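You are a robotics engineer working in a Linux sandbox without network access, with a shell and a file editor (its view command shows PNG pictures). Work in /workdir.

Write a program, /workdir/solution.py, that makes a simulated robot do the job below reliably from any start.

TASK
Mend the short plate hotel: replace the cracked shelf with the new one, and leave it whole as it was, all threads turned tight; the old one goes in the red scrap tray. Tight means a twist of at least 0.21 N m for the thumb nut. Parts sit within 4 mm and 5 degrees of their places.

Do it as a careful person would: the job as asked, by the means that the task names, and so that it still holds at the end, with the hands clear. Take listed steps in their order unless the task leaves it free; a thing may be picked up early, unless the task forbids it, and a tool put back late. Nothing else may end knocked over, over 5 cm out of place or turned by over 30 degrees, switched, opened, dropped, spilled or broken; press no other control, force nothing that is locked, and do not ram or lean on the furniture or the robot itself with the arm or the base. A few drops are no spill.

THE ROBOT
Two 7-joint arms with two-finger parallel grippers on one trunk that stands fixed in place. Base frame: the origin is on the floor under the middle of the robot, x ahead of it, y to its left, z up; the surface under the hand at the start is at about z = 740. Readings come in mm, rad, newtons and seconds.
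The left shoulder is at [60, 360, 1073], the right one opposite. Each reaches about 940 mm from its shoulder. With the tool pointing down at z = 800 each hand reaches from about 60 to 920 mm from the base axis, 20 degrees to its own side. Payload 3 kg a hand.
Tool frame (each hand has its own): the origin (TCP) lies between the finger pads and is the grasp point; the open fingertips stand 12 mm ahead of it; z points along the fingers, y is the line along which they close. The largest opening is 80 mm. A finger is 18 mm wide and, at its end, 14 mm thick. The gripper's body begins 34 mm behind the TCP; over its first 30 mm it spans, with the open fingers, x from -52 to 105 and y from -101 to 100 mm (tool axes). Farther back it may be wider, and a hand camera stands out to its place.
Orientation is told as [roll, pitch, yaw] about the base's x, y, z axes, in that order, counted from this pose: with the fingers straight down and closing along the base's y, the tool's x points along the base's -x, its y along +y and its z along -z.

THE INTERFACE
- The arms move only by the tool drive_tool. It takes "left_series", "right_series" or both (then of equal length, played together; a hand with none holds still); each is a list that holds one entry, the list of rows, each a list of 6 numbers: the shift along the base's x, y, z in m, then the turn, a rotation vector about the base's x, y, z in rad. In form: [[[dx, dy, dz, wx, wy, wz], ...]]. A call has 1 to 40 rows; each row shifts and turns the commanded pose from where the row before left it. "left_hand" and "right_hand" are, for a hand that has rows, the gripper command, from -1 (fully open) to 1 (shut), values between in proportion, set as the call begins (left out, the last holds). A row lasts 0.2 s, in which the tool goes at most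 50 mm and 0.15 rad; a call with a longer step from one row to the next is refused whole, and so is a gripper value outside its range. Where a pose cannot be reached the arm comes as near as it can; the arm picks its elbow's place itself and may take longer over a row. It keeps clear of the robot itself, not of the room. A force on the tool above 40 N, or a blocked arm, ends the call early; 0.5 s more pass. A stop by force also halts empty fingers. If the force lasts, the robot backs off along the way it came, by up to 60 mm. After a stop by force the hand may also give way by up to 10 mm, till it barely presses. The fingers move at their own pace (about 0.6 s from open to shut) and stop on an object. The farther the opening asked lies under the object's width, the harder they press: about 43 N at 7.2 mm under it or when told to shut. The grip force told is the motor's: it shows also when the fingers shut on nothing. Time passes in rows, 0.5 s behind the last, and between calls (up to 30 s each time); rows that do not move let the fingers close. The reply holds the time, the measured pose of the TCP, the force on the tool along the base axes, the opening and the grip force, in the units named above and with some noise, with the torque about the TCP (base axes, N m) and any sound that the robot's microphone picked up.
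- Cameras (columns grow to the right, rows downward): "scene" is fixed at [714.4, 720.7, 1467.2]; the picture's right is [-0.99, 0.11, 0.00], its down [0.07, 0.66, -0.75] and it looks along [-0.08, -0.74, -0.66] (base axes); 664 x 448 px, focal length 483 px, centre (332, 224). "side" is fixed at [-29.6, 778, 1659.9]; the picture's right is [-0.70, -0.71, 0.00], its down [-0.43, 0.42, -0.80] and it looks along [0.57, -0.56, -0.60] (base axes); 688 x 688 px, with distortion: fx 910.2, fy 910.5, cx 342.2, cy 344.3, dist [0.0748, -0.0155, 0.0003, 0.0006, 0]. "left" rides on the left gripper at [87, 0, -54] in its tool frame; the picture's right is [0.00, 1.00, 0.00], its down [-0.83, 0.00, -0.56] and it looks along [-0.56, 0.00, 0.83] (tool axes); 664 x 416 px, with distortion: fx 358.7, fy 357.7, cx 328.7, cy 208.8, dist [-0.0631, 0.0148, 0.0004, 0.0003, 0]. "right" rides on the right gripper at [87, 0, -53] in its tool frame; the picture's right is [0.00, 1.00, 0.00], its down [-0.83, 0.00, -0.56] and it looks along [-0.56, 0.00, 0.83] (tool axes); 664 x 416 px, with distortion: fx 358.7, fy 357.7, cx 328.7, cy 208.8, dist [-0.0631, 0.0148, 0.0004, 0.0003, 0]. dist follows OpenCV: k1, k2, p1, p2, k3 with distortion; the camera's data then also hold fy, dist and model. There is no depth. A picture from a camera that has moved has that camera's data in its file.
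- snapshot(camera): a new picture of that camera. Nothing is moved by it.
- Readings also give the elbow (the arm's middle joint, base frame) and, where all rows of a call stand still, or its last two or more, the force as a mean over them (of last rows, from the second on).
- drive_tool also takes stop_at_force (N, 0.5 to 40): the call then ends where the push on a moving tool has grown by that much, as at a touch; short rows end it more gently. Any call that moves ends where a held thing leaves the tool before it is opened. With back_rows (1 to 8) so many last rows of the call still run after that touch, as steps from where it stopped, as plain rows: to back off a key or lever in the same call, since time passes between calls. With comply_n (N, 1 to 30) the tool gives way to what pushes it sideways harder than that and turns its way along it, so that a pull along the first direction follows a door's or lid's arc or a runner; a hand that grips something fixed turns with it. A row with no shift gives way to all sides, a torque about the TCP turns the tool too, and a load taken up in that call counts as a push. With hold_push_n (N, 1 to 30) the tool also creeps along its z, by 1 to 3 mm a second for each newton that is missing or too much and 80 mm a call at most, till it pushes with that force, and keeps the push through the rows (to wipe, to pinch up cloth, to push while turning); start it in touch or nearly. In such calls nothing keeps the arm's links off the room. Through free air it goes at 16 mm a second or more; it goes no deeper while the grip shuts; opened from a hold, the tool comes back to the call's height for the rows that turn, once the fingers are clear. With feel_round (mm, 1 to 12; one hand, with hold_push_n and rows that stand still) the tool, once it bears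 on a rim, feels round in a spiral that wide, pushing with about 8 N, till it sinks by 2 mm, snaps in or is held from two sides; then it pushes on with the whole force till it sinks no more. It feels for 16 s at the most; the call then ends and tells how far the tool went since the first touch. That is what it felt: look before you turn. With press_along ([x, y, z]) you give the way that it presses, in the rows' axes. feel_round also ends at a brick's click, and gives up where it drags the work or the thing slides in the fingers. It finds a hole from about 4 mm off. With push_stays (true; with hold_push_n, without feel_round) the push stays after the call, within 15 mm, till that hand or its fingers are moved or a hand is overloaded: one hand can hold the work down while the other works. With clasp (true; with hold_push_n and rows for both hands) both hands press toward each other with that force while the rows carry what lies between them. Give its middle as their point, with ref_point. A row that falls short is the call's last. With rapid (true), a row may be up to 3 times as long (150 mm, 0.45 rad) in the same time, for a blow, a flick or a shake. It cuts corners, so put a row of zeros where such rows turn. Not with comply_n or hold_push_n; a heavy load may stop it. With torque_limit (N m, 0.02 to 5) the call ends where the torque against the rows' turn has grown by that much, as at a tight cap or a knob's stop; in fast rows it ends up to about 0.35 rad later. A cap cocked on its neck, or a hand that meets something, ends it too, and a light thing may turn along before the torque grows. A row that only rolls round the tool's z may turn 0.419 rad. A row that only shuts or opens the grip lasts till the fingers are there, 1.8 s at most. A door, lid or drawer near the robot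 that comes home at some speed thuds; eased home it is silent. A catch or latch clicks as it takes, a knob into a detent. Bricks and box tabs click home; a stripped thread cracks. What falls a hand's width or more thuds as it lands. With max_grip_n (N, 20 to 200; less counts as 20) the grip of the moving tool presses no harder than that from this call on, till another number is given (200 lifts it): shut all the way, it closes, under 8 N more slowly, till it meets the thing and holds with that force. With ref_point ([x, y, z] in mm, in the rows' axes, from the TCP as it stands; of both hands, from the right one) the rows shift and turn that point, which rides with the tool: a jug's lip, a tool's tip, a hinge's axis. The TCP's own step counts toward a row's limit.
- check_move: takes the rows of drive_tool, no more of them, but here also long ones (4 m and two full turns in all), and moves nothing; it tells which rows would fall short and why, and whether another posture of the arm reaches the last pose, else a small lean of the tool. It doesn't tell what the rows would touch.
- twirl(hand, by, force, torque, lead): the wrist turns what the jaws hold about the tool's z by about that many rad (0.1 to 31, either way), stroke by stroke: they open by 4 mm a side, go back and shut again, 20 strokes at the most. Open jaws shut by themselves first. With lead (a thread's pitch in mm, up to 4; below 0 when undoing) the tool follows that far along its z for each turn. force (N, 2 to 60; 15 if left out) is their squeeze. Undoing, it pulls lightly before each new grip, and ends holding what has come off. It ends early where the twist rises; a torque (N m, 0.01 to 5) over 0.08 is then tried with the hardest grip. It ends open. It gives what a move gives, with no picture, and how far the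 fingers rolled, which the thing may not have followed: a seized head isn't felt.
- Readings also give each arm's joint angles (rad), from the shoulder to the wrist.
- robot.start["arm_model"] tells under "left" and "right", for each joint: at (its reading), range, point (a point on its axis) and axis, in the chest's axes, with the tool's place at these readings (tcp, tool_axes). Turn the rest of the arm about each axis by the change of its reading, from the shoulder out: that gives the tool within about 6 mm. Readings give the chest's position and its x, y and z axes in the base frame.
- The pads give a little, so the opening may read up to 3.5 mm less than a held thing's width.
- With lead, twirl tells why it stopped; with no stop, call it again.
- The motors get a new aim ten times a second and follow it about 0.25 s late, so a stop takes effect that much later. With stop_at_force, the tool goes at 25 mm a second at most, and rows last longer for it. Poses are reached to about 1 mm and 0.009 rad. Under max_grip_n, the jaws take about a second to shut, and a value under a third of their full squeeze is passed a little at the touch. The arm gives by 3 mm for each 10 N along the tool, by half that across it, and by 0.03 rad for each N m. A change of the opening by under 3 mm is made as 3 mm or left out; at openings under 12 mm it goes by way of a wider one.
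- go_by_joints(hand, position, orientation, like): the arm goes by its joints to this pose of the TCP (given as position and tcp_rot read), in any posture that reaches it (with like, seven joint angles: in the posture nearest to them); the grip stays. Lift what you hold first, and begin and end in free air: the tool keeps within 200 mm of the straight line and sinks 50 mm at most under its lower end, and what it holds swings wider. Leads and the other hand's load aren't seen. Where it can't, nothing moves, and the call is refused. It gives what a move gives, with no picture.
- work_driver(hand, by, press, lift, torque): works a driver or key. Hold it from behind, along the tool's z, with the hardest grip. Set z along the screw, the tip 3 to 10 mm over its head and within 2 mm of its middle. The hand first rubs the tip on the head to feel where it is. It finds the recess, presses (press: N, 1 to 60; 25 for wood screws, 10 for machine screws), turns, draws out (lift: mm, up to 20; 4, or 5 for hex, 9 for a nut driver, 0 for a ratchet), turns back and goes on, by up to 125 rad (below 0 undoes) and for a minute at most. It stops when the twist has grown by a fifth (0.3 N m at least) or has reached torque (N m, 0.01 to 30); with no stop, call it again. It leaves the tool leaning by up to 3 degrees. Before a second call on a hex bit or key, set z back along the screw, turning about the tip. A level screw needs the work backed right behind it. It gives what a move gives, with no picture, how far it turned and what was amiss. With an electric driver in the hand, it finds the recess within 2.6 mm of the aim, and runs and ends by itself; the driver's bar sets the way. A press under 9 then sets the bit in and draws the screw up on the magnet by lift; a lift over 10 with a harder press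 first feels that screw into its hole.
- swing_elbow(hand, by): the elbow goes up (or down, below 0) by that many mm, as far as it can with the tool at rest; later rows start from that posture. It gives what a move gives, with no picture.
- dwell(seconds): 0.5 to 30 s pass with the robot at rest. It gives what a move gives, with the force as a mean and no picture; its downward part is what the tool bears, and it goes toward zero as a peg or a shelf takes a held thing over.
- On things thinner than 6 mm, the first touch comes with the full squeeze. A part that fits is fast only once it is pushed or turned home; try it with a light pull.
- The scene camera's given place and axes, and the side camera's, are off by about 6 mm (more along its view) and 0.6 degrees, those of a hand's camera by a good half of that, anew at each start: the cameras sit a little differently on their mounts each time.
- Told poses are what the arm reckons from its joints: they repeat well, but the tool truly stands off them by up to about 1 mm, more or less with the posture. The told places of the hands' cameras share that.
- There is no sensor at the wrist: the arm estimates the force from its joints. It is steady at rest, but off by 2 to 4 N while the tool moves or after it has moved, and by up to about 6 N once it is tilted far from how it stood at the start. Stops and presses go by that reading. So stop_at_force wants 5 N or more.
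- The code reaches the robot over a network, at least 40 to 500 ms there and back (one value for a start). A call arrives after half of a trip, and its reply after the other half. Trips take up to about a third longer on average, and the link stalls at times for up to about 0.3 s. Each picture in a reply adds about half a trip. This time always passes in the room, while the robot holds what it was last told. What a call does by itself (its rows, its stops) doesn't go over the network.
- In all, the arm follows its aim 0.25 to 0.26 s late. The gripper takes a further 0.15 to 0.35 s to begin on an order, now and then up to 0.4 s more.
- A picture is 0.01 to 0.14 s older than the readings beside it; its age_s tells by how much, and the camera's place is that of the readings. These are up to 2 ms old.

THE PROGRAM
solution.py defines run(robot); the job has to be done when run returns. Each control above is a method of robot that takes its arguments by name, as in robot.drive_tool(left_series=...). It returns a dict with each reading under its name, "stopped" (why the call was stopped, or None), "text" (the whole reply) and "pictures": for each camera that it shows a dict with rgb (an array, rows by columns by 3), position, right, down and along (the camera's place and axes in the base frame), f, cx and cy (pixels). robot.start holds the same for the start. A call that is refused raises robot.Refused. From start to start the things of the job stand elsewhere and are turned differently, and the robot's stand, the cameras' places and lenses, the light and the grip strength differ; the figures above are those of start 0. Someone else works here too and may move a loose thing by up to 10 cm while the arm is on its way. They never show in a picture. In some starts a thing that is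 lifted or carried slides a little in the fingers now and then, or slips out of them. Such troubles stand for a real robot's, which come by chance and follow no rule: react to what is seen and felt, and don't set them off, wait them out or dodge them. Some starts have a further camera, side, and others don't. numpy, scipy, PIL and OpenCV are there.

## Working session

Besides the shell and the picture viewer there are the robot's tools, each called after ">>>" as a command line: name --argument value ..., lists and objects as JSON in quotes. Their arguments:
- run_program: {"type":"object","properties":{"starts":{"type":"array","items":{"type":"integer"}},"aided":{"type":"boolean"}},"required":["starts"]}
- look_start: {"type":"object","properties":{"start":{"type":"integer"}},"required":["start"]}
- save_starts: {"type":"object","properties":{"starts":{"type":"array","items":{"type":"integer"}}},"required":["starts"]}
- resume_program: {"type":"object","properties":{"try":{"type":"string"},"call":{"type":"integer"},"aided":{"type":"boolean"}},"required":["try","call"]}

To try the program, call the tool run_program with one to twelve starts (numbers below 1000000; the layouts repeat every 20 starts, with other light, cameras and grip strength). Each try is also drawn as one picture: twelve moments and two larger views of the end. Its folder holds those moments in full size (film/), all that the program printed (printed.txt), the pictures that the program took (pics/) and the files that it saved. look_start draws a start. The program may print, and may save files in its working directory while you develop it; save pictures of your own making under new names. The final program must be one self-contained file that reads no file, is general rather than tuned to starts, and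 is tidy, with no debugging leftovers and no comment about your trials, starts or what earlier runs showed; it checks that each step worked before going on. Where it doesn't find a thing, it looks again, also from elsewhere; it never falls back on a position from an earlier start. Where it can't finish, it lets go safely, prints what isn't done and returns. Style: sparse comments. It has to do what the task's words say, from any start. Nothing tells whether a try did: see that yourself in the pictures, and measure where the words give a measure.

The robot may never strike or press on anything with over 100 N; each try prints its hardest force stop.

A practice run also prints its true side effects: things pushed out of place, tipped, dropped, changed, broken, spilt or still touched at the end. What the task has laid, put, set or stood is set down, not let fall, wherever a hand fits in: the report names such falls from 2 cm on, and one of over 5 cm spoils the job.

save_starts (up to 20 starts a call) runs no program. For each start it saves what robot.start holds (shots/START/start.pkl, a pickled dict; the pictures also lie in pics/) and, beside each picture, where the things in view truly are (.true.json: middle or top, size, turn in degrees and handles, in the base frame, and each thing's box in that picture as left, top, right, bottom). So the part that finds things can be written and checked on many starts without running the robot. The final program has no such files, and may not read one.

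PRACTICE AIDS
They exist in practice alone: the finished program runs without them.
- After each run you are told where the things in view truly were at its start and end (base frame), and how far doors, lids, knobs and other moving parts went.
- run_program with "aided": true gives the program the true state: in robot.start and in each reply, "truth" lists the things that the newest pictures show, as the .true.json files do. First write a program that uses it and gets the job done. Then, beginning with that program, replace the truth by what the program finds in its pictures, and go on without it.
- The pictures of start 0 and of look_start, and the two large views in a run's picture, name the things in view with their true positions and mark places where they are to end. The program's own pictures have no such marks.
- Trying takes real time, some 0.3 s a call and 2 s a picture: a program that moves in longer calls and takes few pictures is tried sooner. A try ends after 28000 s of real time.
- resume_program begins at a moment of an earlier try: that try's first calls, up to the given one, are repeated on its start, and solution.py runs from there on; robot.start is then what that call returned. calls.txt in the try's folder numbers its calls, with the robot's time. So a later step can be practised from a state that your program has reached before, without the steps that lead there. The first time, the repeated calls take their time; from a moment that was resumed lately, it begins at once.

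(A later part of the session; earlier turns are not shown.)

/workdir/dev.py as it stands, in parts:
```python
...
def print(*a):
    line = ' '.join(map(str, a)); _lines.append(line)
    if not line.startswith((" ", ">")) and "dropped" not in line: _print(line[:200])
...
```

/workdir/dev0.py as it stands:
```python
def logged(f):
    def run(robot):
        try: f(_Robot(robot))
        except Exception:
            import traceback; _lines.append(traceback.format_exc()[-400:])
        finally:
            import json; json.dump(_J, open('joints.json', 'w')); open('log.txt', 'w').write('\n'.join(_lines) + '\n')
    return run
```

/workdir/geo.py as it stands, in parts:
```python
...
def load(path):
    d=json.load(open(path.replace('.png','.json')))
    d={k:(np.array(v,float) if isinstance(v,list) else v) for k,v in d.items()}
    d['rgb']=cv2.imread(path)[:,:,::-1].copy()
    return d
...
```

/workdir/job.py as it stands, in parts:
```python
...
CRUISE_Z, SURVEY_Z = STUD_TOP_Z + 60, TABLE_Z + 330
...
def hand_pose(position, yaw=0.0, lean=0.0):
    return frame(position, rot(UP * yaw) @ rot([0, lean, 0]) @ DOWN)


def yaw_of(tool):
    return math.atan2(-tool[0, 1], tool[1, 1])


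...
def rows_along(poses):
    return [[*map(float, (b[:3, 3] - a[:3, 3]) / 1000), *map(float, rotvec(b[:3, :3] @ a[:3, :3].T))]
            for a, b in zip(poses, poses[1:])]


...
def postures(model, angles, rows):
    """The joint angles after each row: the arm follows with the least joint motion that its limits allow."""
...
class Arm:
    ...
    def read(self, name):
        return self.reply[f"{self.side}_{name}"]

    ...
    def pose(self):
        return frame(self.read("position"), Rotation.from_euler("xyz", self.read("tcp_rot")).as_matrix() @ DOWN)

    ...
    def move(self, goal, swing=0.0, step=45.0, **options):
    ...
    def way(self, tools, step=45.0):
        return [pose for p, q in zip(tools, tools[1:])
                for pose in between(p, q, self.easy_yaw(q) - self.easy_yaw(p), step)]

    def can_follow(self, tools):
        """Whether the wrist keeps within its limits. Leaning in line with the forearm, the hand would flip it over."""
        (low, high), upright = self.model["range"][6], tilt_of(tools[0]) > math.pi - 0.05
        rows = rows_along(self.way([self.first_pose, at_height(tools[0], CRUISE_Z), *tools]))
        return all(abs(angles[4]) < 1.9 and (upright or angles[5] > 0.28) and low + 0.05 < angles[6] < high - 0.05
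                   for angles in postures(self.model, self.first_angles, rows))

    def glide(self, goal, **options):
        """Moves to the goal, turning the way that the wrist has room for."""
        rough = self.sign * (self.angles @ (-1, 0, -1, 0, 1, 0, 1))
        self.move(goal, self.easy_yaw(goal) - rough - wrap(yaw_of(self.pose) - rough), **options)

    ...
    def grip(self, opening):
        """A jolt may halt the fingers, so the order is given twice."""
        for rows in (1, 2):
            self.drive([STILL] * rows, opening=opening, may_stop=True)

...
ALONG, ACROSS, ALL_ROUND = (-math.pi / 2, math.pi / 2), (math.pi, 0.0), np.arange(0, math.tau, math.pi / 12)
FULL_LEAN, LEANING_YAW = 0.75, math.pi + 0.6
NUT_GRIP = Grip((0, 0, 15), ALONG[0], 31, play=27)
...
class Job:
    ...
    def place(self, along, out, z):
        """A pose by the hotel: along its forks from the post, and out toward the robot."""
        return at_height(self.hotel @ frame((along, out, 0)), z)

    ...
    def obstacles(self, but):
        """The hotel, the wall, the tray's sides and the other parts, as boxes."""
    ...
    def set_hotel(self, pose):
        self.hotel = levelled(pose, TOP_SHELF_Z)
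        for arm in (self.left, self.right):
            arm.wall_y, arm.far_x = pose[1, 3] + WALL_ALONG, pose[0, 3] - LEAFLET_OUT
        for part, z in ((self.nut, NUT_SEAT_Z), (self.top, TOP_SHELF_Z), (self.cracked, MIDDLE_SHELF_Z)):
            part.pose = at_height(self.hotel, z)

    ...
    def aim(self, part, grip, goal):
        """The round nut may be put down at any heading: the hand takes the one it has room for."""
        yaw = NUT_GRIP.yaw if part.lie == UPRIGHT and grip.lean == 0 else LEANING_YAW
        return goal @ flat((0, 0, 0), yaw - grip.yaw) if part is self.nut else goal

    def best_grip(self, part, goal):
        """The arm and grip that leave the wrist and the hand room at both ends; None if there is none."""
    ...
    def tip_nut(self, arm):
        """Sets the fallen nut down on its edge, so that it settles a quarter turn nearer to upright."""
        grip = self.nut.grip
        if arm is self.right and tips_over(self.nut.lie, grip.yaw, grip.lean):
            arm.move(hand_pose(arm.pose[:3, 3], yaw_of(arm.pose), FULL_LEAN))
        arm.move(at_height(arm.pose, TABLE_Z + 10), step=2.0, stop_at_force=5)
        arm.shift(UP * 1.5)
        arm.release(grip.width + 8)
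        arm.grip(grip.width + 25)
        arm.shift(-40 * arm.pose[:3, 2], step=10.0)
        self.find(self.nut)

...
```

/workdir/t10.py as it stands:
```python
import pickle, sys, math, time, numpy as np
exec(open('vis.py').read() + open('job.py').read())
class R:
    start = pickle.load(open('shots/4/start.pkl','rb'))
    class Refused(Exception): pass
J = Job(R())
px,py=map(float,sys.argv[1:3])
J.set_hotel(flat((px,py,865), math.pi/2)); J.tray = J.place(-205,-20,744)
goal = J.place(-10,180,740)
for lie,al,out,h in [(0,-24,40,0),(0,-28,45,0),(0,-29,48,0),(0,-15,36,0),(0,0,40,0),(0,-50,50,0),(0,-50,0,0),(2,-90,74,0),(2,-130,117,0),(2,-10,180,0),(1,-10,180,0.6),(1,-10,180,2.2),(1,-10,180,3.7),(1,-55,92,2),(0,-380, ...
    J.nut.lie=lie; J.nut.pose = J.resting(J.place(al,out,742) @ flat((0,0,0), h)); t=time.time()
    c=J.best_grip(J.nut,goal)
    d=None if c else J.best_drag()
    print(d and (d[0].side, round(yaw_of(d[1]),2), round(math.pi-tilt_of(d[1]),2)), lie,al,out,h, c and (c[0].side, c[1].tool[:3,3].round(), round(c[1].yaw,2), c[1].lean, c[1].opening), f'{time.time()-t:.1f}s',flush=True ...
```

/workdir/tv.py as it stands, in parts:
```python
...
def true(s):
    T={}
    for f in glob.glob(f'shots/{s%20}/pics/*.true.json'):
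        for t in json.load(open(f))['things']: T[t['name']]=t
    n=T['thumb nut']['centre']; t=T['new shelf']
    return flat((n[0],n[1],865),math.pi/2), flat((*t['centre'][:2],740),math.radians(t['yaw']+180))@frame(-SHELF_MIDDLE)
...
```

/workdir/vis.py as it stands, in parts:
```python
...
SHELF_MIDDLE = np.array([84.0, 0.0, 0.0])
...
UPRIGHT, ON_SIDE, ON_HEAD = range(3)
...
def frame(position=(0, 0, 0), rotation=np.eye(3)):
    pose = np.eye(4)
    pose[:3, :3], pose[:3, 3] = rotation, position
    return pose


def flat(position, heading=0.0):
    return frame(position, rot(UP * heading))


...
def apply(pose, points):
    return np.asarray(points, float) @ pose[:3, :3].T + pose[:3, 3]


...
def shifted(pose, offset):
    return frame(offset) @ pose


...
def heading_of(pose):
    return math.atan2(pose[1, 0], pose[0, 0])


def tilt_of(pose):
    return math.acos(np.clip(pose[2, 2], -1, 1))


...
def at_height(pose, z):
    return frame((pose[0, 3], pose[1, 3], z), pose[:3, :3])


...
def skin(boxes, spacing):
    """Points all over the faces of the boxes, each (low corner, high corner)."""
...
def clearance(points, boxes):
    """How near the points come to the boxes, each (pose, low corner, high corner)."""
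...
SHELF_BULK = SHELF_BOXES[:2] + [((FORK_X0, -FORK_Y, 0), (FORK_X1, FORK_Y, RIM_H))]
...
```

```bash
cd /workdir; cat > t13.py <<'E'
import pickle, sys, math, time, numpy as np
exec(open('vis.py').read() + open('job.py').read())
np.set_printoptions(precision=2,suppress=True,linewidth=200)
class R:
    start = pickle.load(open('shots/4/start.pkl','rb'))
    class Refused(Exception): pass
J = Job(R())
def show(arm, tools):
    rows = rows_along(arm.way([arm.first_pose, at_height(tools[0], CRUISE_Z), *tools]))
    Q=np.array(list(postures(arm.model, arm.first_angles, rows)))
    return f'{arm.side} last {Q[-1]} min {Q.min(0)[4:]} max {Q.max(0)[4:]}'
for px,py in ((575,-105),(575,-205),(775,-105)):
    J.set_hotel(flat((px,py,865), math.pi/2))
    for lean in (-0.55,-0.68):
        print(px,py,lean,show(J.left,[hand_pose((px-52,py-28,784),0.26,lean),hand_pose((px-100,py-40,784),0.26,lean)]))
    for yaw in (2.2,2.6,3.0,3.4):
        print(yaw, show(J.right,[hand_pose((px-180,py-10,757),yaw,-0.4)]))
    print('tip', show(J.right,[hand_pose((px-180,py-10,777),-0.97,0),hand_pose((px-180,py-10,777),-0.97,0.75),hand_pose((px-180,py-10,757),-0.97,0.75)]))
    print('wall', show(J.right,[hand_pose((px-150,py-380,774),-1.57,-0.3)]))
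E
python3 t13.py
```

```text
575 -105 -0.55 left last [ 1.1   0.7  -0.17  1.88 -0.95  0.5   2.07] min [-1.19  0.5   0.39] max [0.01 1.08 2.07]
575 -105 -0.68 left last [ 1.56  0.78 -0.65  1.93 -0.76  0.37  2.08] min [-1.21  0.37  0.39] max [0.   1.06 2.08]
2.2 right last [ 0.55  0.39  0.05  2.54  1.04  0.43 -2.59] min [ 0.04  0.43 -2.59] max [ 1.04  1.23 -0.  ]
2.6 right last [ 0.51  0.41  0.06  2.49  0.68  0.54 -2.67] min [ 0.03  0.54 -2.67] max [ 0.68  1.24 -0.  ]
3.0 right last [ 0.5   0.43  0.07  2.44  0.39  0.63 -2.79] min [ 0.02  0.63 -2.79] max [ 0.39  1.25 -0.  ]
3.4 right last [ 0.52  0.44  0.07  2.39  0.15  0.69 -2.94] min [ 0.01  0.69 -2.94] max [ 0.15  1.26 -0.  ]
tip right last [-0.84  0.94  0.99  2.58 -0.17  0.36  1.21] min [-0.48  0.16  0.29] max [0.22 1.18 1.95]
wall right last [-2.68 -0.3   2.39  2.78 -0.56  0.02  1.87] min [-0.77  0.02  0.2 ] max [-0.    1.21  1.96]
575 -205 -0.55 left last [ 0.87  0.94  0.25  1.48 -1.08  0.85  2.05] min [-1.08  0.82  0.38] max [0.02 1.1  2.05]
575 -205 -0.68 left last [ 1.21  0.92 -0.17  1.5  -0.89  0.73  2.06] min [-1.22  0.73  0.39] max [0.01 1.09 2.06]
2.2 right last [ 0.52  0.34 -0.14  2.64  1.03  0.49 -2.8 ] min [ 0.04  0.49 -2.8 ] max [ 1.03  1.23 -0.01]
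2.6 right last [ 0.47  0.35 -0.11  2.6   0.68  0.56 -2.87] min [ 0.03  0.56 -2.87] max [ 0.68  1.24 -0.01]
3.0 right last [ 0.46  0.36 -0.09  2.56  0.39  0.61 -2.98] min [ 0.02  0.61 -2.98] max [ 0.39  1.25 -0.01]
3.4 right last [ 0.48  0.37 -0.08  2.54  0.14  0.63 -3.12] min [-0.01  0.63 -3.12] max [ 0.14  1.26 -0.01]
tip right last [-1.06  0.8   0.98  2.63 -0.05  0.5   0.94] min [-0.41  0.09  0.26] max [0.22 1.18 1.67]
wall right last [-0.05  0.36 -0.57  2.61 -1.09  0.06  2.07] min [-1.09  0.06  0.19] max [-0.    1.21  2.07]
775 -105 -0.55 left last [ 0.73  1.05  0.03  1.28 -0.85  0.65  1.64] min [-0.85  0.65  0.37] max [0.   1.09 1.64]
775 -105 -0.68 left last [ 0.76  1.05  0.    1.29 -1.05  0.65  1.82] min [-1.05  0.65  0.38] max [-0.    1.08  1.82]
2.2 right last [ 0.18  0.7   0.19  1.95  0.44  0.67 -2.23] min [ 0.04  0.67 -2.23] max [ 0.44  1.23 -0.  ]
2.6 right last [ 0.17  0.75  0.2   1.84  0.24  0.84 -2.44] min [ 0.03  0.84 -2.44] max [ 0.25  1.24 -0.  ]
3.0 right last [ 0.18  0.79  0.22  1.74  0.05  0.98 -2.67] min [ 0.02  0.98 -2.67] max [ 0.11  1.37 -0.  ]
3.4 right last [ 0.2   0.82  0.24  1.69 -0.14  1.06 -2.91] min [-0.14  1.06 -2.93] max [ 0.02  1.45 -0.  ]
tip right last [-0.35  0.92  0.66  1.87  0.28  0.81  0.92] min [-0.21  0.47  0.29] max [0.29 1.18 1.55]
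wall right last [-0.1   0.59 -0.1   2.11 -0.58  0.45  1.91] min [-0.58  0.45  0.2 ] max [-0.    1.21  1.91]
```

```bash
cd /workdir; python3 - <<'E'
s=open('job.py').read()
def rep(a,b):
    global s
    assert s.count(a)==1,(s.count(a),a)
    s=s.replace(a,b)
rep('''        """Whether the wrist keeps within its limits. Leaning in line with the forearm, the hand would flip it over."""
        (low, high), upright = self.model["range"][6], tilt_of(tools[0]) > math.pi - 0.05
        rows = rows_along(self.way([self.first_pose, at_height(tools[0], CRUISE_Z), *tools]))
        return all(abs(angles[4]) < 1.9 and (upright or angles[5] > 0.28) and low + 0.05 < angles[6] < high - 0.05
                   for angles in postures(self.model, self.first_angles, rows))
''','''        """Whether the arm keeps an easy posture. A hand that leans in line with the forearm flips the wrist over."""
        upright = tilt_of(tools[0]) > math.pi - 0.05
        rows = rows_along(self.way([self.first_pose, at_height(tools[0], CRUISE_Z), *tools]))
        return all(abs(angles[2]) < 1.3 and abs(angles[4]) < 1.9 and (upright or angles[5] > 0.28)
                   for angles in postures(self.model, self.first_angles, rows))
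''')
rep('''        yaw = NUT_GRIP.yaw if part.lie == UPRIGHT and grip.lean == 0 else LEANING_YAW
''','''        yaw = HOOKING_YAW if grip.lean < 0 else NUT_GRIP.yaw if grip.lean == 0 and part.lie == UPRIGHT else TIPPING_YAW
''')
rep("FULL_LEAN, LEANING_YAW = 0.75, math.pi + 0.6","FULL_LEAN, TIPPING_YAW, HOOKING_YAW = 0.75, math.pi + 0.6, 1.2")
rep('''            arm.move(hand_pose(arm.pose[:3, 3], yaw_of(arm.pose), FULL_LEAN))
''','''            position, yaw = arm.pose[:3, 3], heading_of(self.hotel) + TIPPING_YAW
            for turns in ((yaw_of(arm.pose), 0), (yaw, 0), (yaw, FULL_LEAN)):
                arm.glide(hand_pose(position, *turns))
''')
open('job.py','w').write(s)
E
python3 t10.py 575 -105 > /tmp/a.txt & python3 t10.py 675 -205 > /tmp/b.txt; wait; paste /tmp/a.txt /tmp/b.txt | sed 's/np.float64//g; s/array//g; s/ \+/ /g'
cat > t14.py <<'E'
import pickle, sys, math, time, numpy as np
exec(open('vis.py').read() + open('job.py').read())
import json,glob
def truth(s):
    seen={}
    for f in glob.glob(f'shots/{s}/pics/*.true.json')+glob.glob(f'shots/{s}/*.true.json'):
        d=json.load(open(f))
        for t in (d if isinstance(d,list) else d.get('things',d.get('truth',[]))): seen.setdefault(t['name'],t)
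    n=seen['thumb nut']['centre']; t=seen['new shelf']
    return flat((*n[:2],865),math.pi/2), flat((*t['centre'][:2],740),math.radians(t['yaw']+180))@frame(-SHELF_MIDDLE)
if __name__=='__main__':
  rng=np.random.default_rng(0)
  for s in range(int(sys.argv[1]),20,2):
    class R:
        start = pickle.load(open(f'shots/{s}/start.pkl','rb'))
    J=Job(R()); H,new=truth(s); J.set_hotel(H); J.tray=J.place(-205,-20,744); J.nut.pose=J.place(-295,112,740); J.top.pose=J.place(-280,245,740); J.cracked.pose=J.tray@frame((8,0,0)-SHELF_MIDDLE)
    row=[]
    for k in range(7):
        a=rng.uniform(0,6.28); J.new.pose=shifted(new,(k>0)*rng.uniform(50,100)*np.array([math.cos(a),math.sin(a),0]))
        if clearance(apply(J.new.pose,skin(SHELF_BULK,10)),J.obstacles(J.new))<8: continue
        c=J.best_grip(J.new,J.place(-10,180,740))
        row.append('NONE' if not c else f'{c[0].side[0]}{c[1].tool[0,3]:.0f}/{c[1].yaw:.1f}/{c[1].lean}')
    print(s,*row,flush=True)
E
python3 t14.py 0 > /tmp/a.txt & python3 t14.py 1 > /tmp/b.txt; wait; cat /tmp/a.txt /tmp/b.txt
```

```text
('left', 0.26, 0.68) 0 -24 40 0 None 7.3s	('left', 0.26, 0.68) 0 -24 40 0 None 7.3s
('left', 0.26, 0.68) 0 -28 45 0 None 8.1s	('left', 0.26, 0.68) 0 -28 45 0 None 8.1s
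('left', 0.26, 0.55) 0 -29 48 0 None 7.7s	('left', 0.26, 0.55) 0 -29 48 0 None 7.8s
('left', 0.26, 0.68) 0 -15 36 0 None 7.6s	('left', 0.26, 0.68) 0 -15 36 0 None 7.5s
('left', 0.26, 0.68) 0 0 40 0 None 7.7s	('left', 0.26, 0.68) 0 0 40 0 None 7.6s
None 0 -50 50 0 ('left', ([ 0., 0., 23.]), (3.14), 0.4, 53) 5.4s	None 0 -50 50 0 ('right', ([ 0., 0., 23.]), (6.02), -0.2, 53) 5.5s
None 0 -50 0 0 None 7.4s	None 0 -50 0 0 None 7.5s
None 2 -90 74 0 ('right', ([ 0., 0., 17.]), (1.57), 0, 53) 3.0s	None 2 -90 74 0 ('right', ([ 0., 0., 17.]), (4.71), 0, 53) 3.0s
None 2 -130 117 0 ('right', ([ 0., 0., 17.]), (6.02), -0.4, 53) 0.7s	None 2 -130 117 0 ('right', ([ 0., 0., 17.]), (5.76), -0.4, 53) 0.6s
None 2 -10 180 0 ('right', ([ 0., 0., 17.]), (1.57), -0.4, 53) 0.4s	None 2 -10 180 0 ('right', ([ 0., 0., 17.]), (0.26), -0.4, 53) 0.3s
None 1 -10 180 0.6 ('right', ([ 0., 0., 18.]), 3.14, 0, 53) 0.1s	None 1 -10 180 0.6 ('right', ([ 0., 0., 18.]), 3.14, 0, 53) 0.0s
None 1 -10 180 2.2 ('right', ([ 0., 0., 18.]), 3.14, 0, 53) 0.1s	None 1 -10 180 2.2 ('right', ([ 0., 0., 18.]), 3.14, 0, 53) 0.0s
None 1 -10 180 3.7 ('right', ([ 0., 0., 18.]), 3.14, 0, 53) 0.1s	None 1 -10 180 3.7 ('right', ([ 0., 0., 18.]), 3.14, 0, 53) 0.0s
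None 1 -55 92 2 ('right', ([ 0., 0., 18.]), 3.14, 0, 53) 0.1s	None 1 -55 92 2 ('right', ([ 0., 0., 18.]), 3.14, 0, 53) 0.1s
None 0 -380 150 0 None 7.5s	('right', -1.83, 0.55) 0 -380 150 0 None 7.7s
None 0 100 80 0 None 7.9s	('left', 0.26, 0.68) 0 100 80 0 None 8.1s
None 0 100 70 0 None 7.8s	('left', 0.26, 0.68) 0 100 70 0 None 7.7s
('right', 3.14, 0.68) 0 100 -70 0 None 7.8s	None 0 100 -70 0 None 7.7s
None 0 -400 150 0 None 7.7s	None 0 -400 150 0 None 7.7s
('right', 2.36, 0.3) 0 -105 30 0 None 7.6s	('right', 2.36, 0.3) 0 -105 30 0 None 7.6s
None 1 -105 0 0 ('right', ([ 0., 0., 18.]), 0.0, 0, 41) 0.5s	None 1 -105 0 0 ('right', ([ 0., 0., 18.]), 0.0, 0, 41) 0.4s
None 0 -60 -50 0 ('right', ([ 0., 0., 17.]), (0.0), -0.2, 53) 2.7s	None 0 -60 -50 0 ('right', ([ 0., 0., 17.]), (0.0), -0.2, 53) 2.7s
0 l0/1.6/0 l0/1.6/0 l0/-1.6/0 l0/1.6/0 l0/1.6/0
2 l0/1.6/0 l0/1.6/0 l0/1.6/0 l0/1.6/0
4 l0/-1.6/0 l0/-1.6/0 l0/-1.6/0 l0/-1.6/0 l0/-1.6/0 l0/-1.6/0 l0/-1.6/0
6 l0/-1.6/0 l0/-1.6/0.6 l0/-1.6/0 l0/-1.6/0 l0/-1.6/0
8 l0/1.6/0 l0/1.6/0 l0/1.6/0 l0/1.6/0 l0/1.6/0 l0/-1.6/0 l0/1.6/0
10 l0/1.6/0 l0/1.6/0 l0/1.6/0 r0/-1.6/0 l0/1.6/0 l0/1.6/0
12 l0/1.6/0 l0/1.6/0 l0/1.6/0 l0/1.6/0 l0/1.6/0 l0/1.6/0
14 l0/-1.6/0 l0/-1.6/0 l0/-1.6/0 l0/-1.6/0 l0/-1.6/0 l0/-1.6/0 l0/-1.6/0
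16 r0/-1.6/0 r0/-1.6/0 l25/3.1/0 l0/1.6/0.6 l0/-1.6/0 l0/-1.6/0
18 l0/1.6/0 l0/1.6/0 l0/1.6/0 l0/1.6/0 l0/1.6/0 l0/1.6/0 l0/1.6/0
1 l0/1.6/0 l0/1.6/0 l0/1.6/0 l0/1.6/0 l0/1.6/0 l0/1.6/0 l0/1.6/0
3 l0/-1.6/0 l0/-1.6/0 l0/-1.6/0 l0/-1.6/0 l0/1.6/0
5 l0/1.6/0 l0/1.6/0 l0/1.6/0 l0/1.6/0 l0/1.6/0 l0/1.6/0
7 l0/-1.6/0 l0/-1.6/0 l0/-1.6/0 l0/-1.6/0 l0/-1.6/0 l0/-1.6/0 l0/-1.6/0
9 l25/3.1/0 l0/3.1/0 l0/3.1/0 l0/3.1/0 l0/-1.6/0 l0/-1.6/0 l0/3.1/0
11 l0/-1.6/0 l0/-1.6/0.35 l0/-1.6/0 l0/-1.6/0 l0/-1.6/0 l0/-1.6/0 l0/3.1/0
13 l0/-1.6/0 l95/3.1/0 l0/-1.6/0 l0/-1.6/0 l0/-1.6/0 l0/-1.6/0 l0/-1.6/0
15 l0/1.6/0 l0/1.6/0 l0/1.6/0 l0/1.6/0 l0/1.6/0 l0/1.6/0 l0/1.6/0
17 l0/-1.6/0 r0/1.6/0 l0/-1.6/0 r0/-1.6/0 l0/3.1/0 l0/-1.6/0 l0/-1.6/0
19 l0/-1.6/0 l0/-1.6/0 l0/-1.6/0 l0/-1.6/0 l0/-1.6/0 l0/-1.6/0 l0/-1.6/0
```

```bash
cd /workdir; ls; wc -l vis.py job.py dev.py dev0.py exp4.py; cat build.sh; cat summ.sh; cat ctx.sh
```

```text
base.py
build.sh
ctx.sh
dev.py
dev0.py
dims.py
exp1.py
exp2.py
exp3.py
exp4.py
exp5.py
geo.py
job.py
jq.py
kin.py
mont.py
old
pics
runs
shots
solution.py
start0
summ.sh
t1.py
t10.py
t11.py
t12.py
t13.py
t14.py
t2.py
t3.py
t4.py
t5.py
t6.py
t7.py
t8.py
t9.py
tv.py
v
vis.py
  517 vis.py
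  986 job.py
   68 dev.py
    8 dev0.py
   26 exp4.py
 1605 total
cat vis.py job.py $1 > solution.py; python3 -c "import solution"; python3 -m pyflakes solution.py 2>/dev/null
# usage: sh summ.sh 023
for d in runs/$1_start*; do python3 - $d <<'P'
import json,sys,re
d=sys.argv[1]; J=json.load(open(d+'/joints.json')); L=open(d+'/log.txt').read()
h=re.search(r'hotel \[ *([-\d.]+) +([-\d.]+)',L); wall=float(h[2])-427 if h else 0
R=[j for j in J if j['side']=='right']
print(d[5:],'post',h and (round(float(h[1])),round(float(h[2]))),'elbow gap',round(min(j['elbow'][1] for j in R)-wall),'max|q3|',round(max(abs(j['q'][2]) for j in R),1),'swings',sum(j['control']=='swing_elbow' for j in J),'joints',sum(j['control']=='go_by_joints' for j in J),'leant',L.count('leant'),'twist',re.findall(r'held_twist ([-\d.]+)',L),'grips',[(a[0],b,c) for a,b,c in re.findall(r'best_grip (\w+) \[.*\] yaw ([-\d.]+) lean ([-\d.]+)',L)])
P
done
ctx () 
{ 
    n=$(grep -n "Trying" runs/$1/log.txt | sed -n "$2p" | cut -d: -f1);
    sed -n "$((n-$3)),$((n+$4))p" runs/$1/log.txt | sed -e "s/'right_hand': //; s/'left_hand': //; s/999999*//g; s/000000*//g" | cut -c1-${5:-170}
}
```

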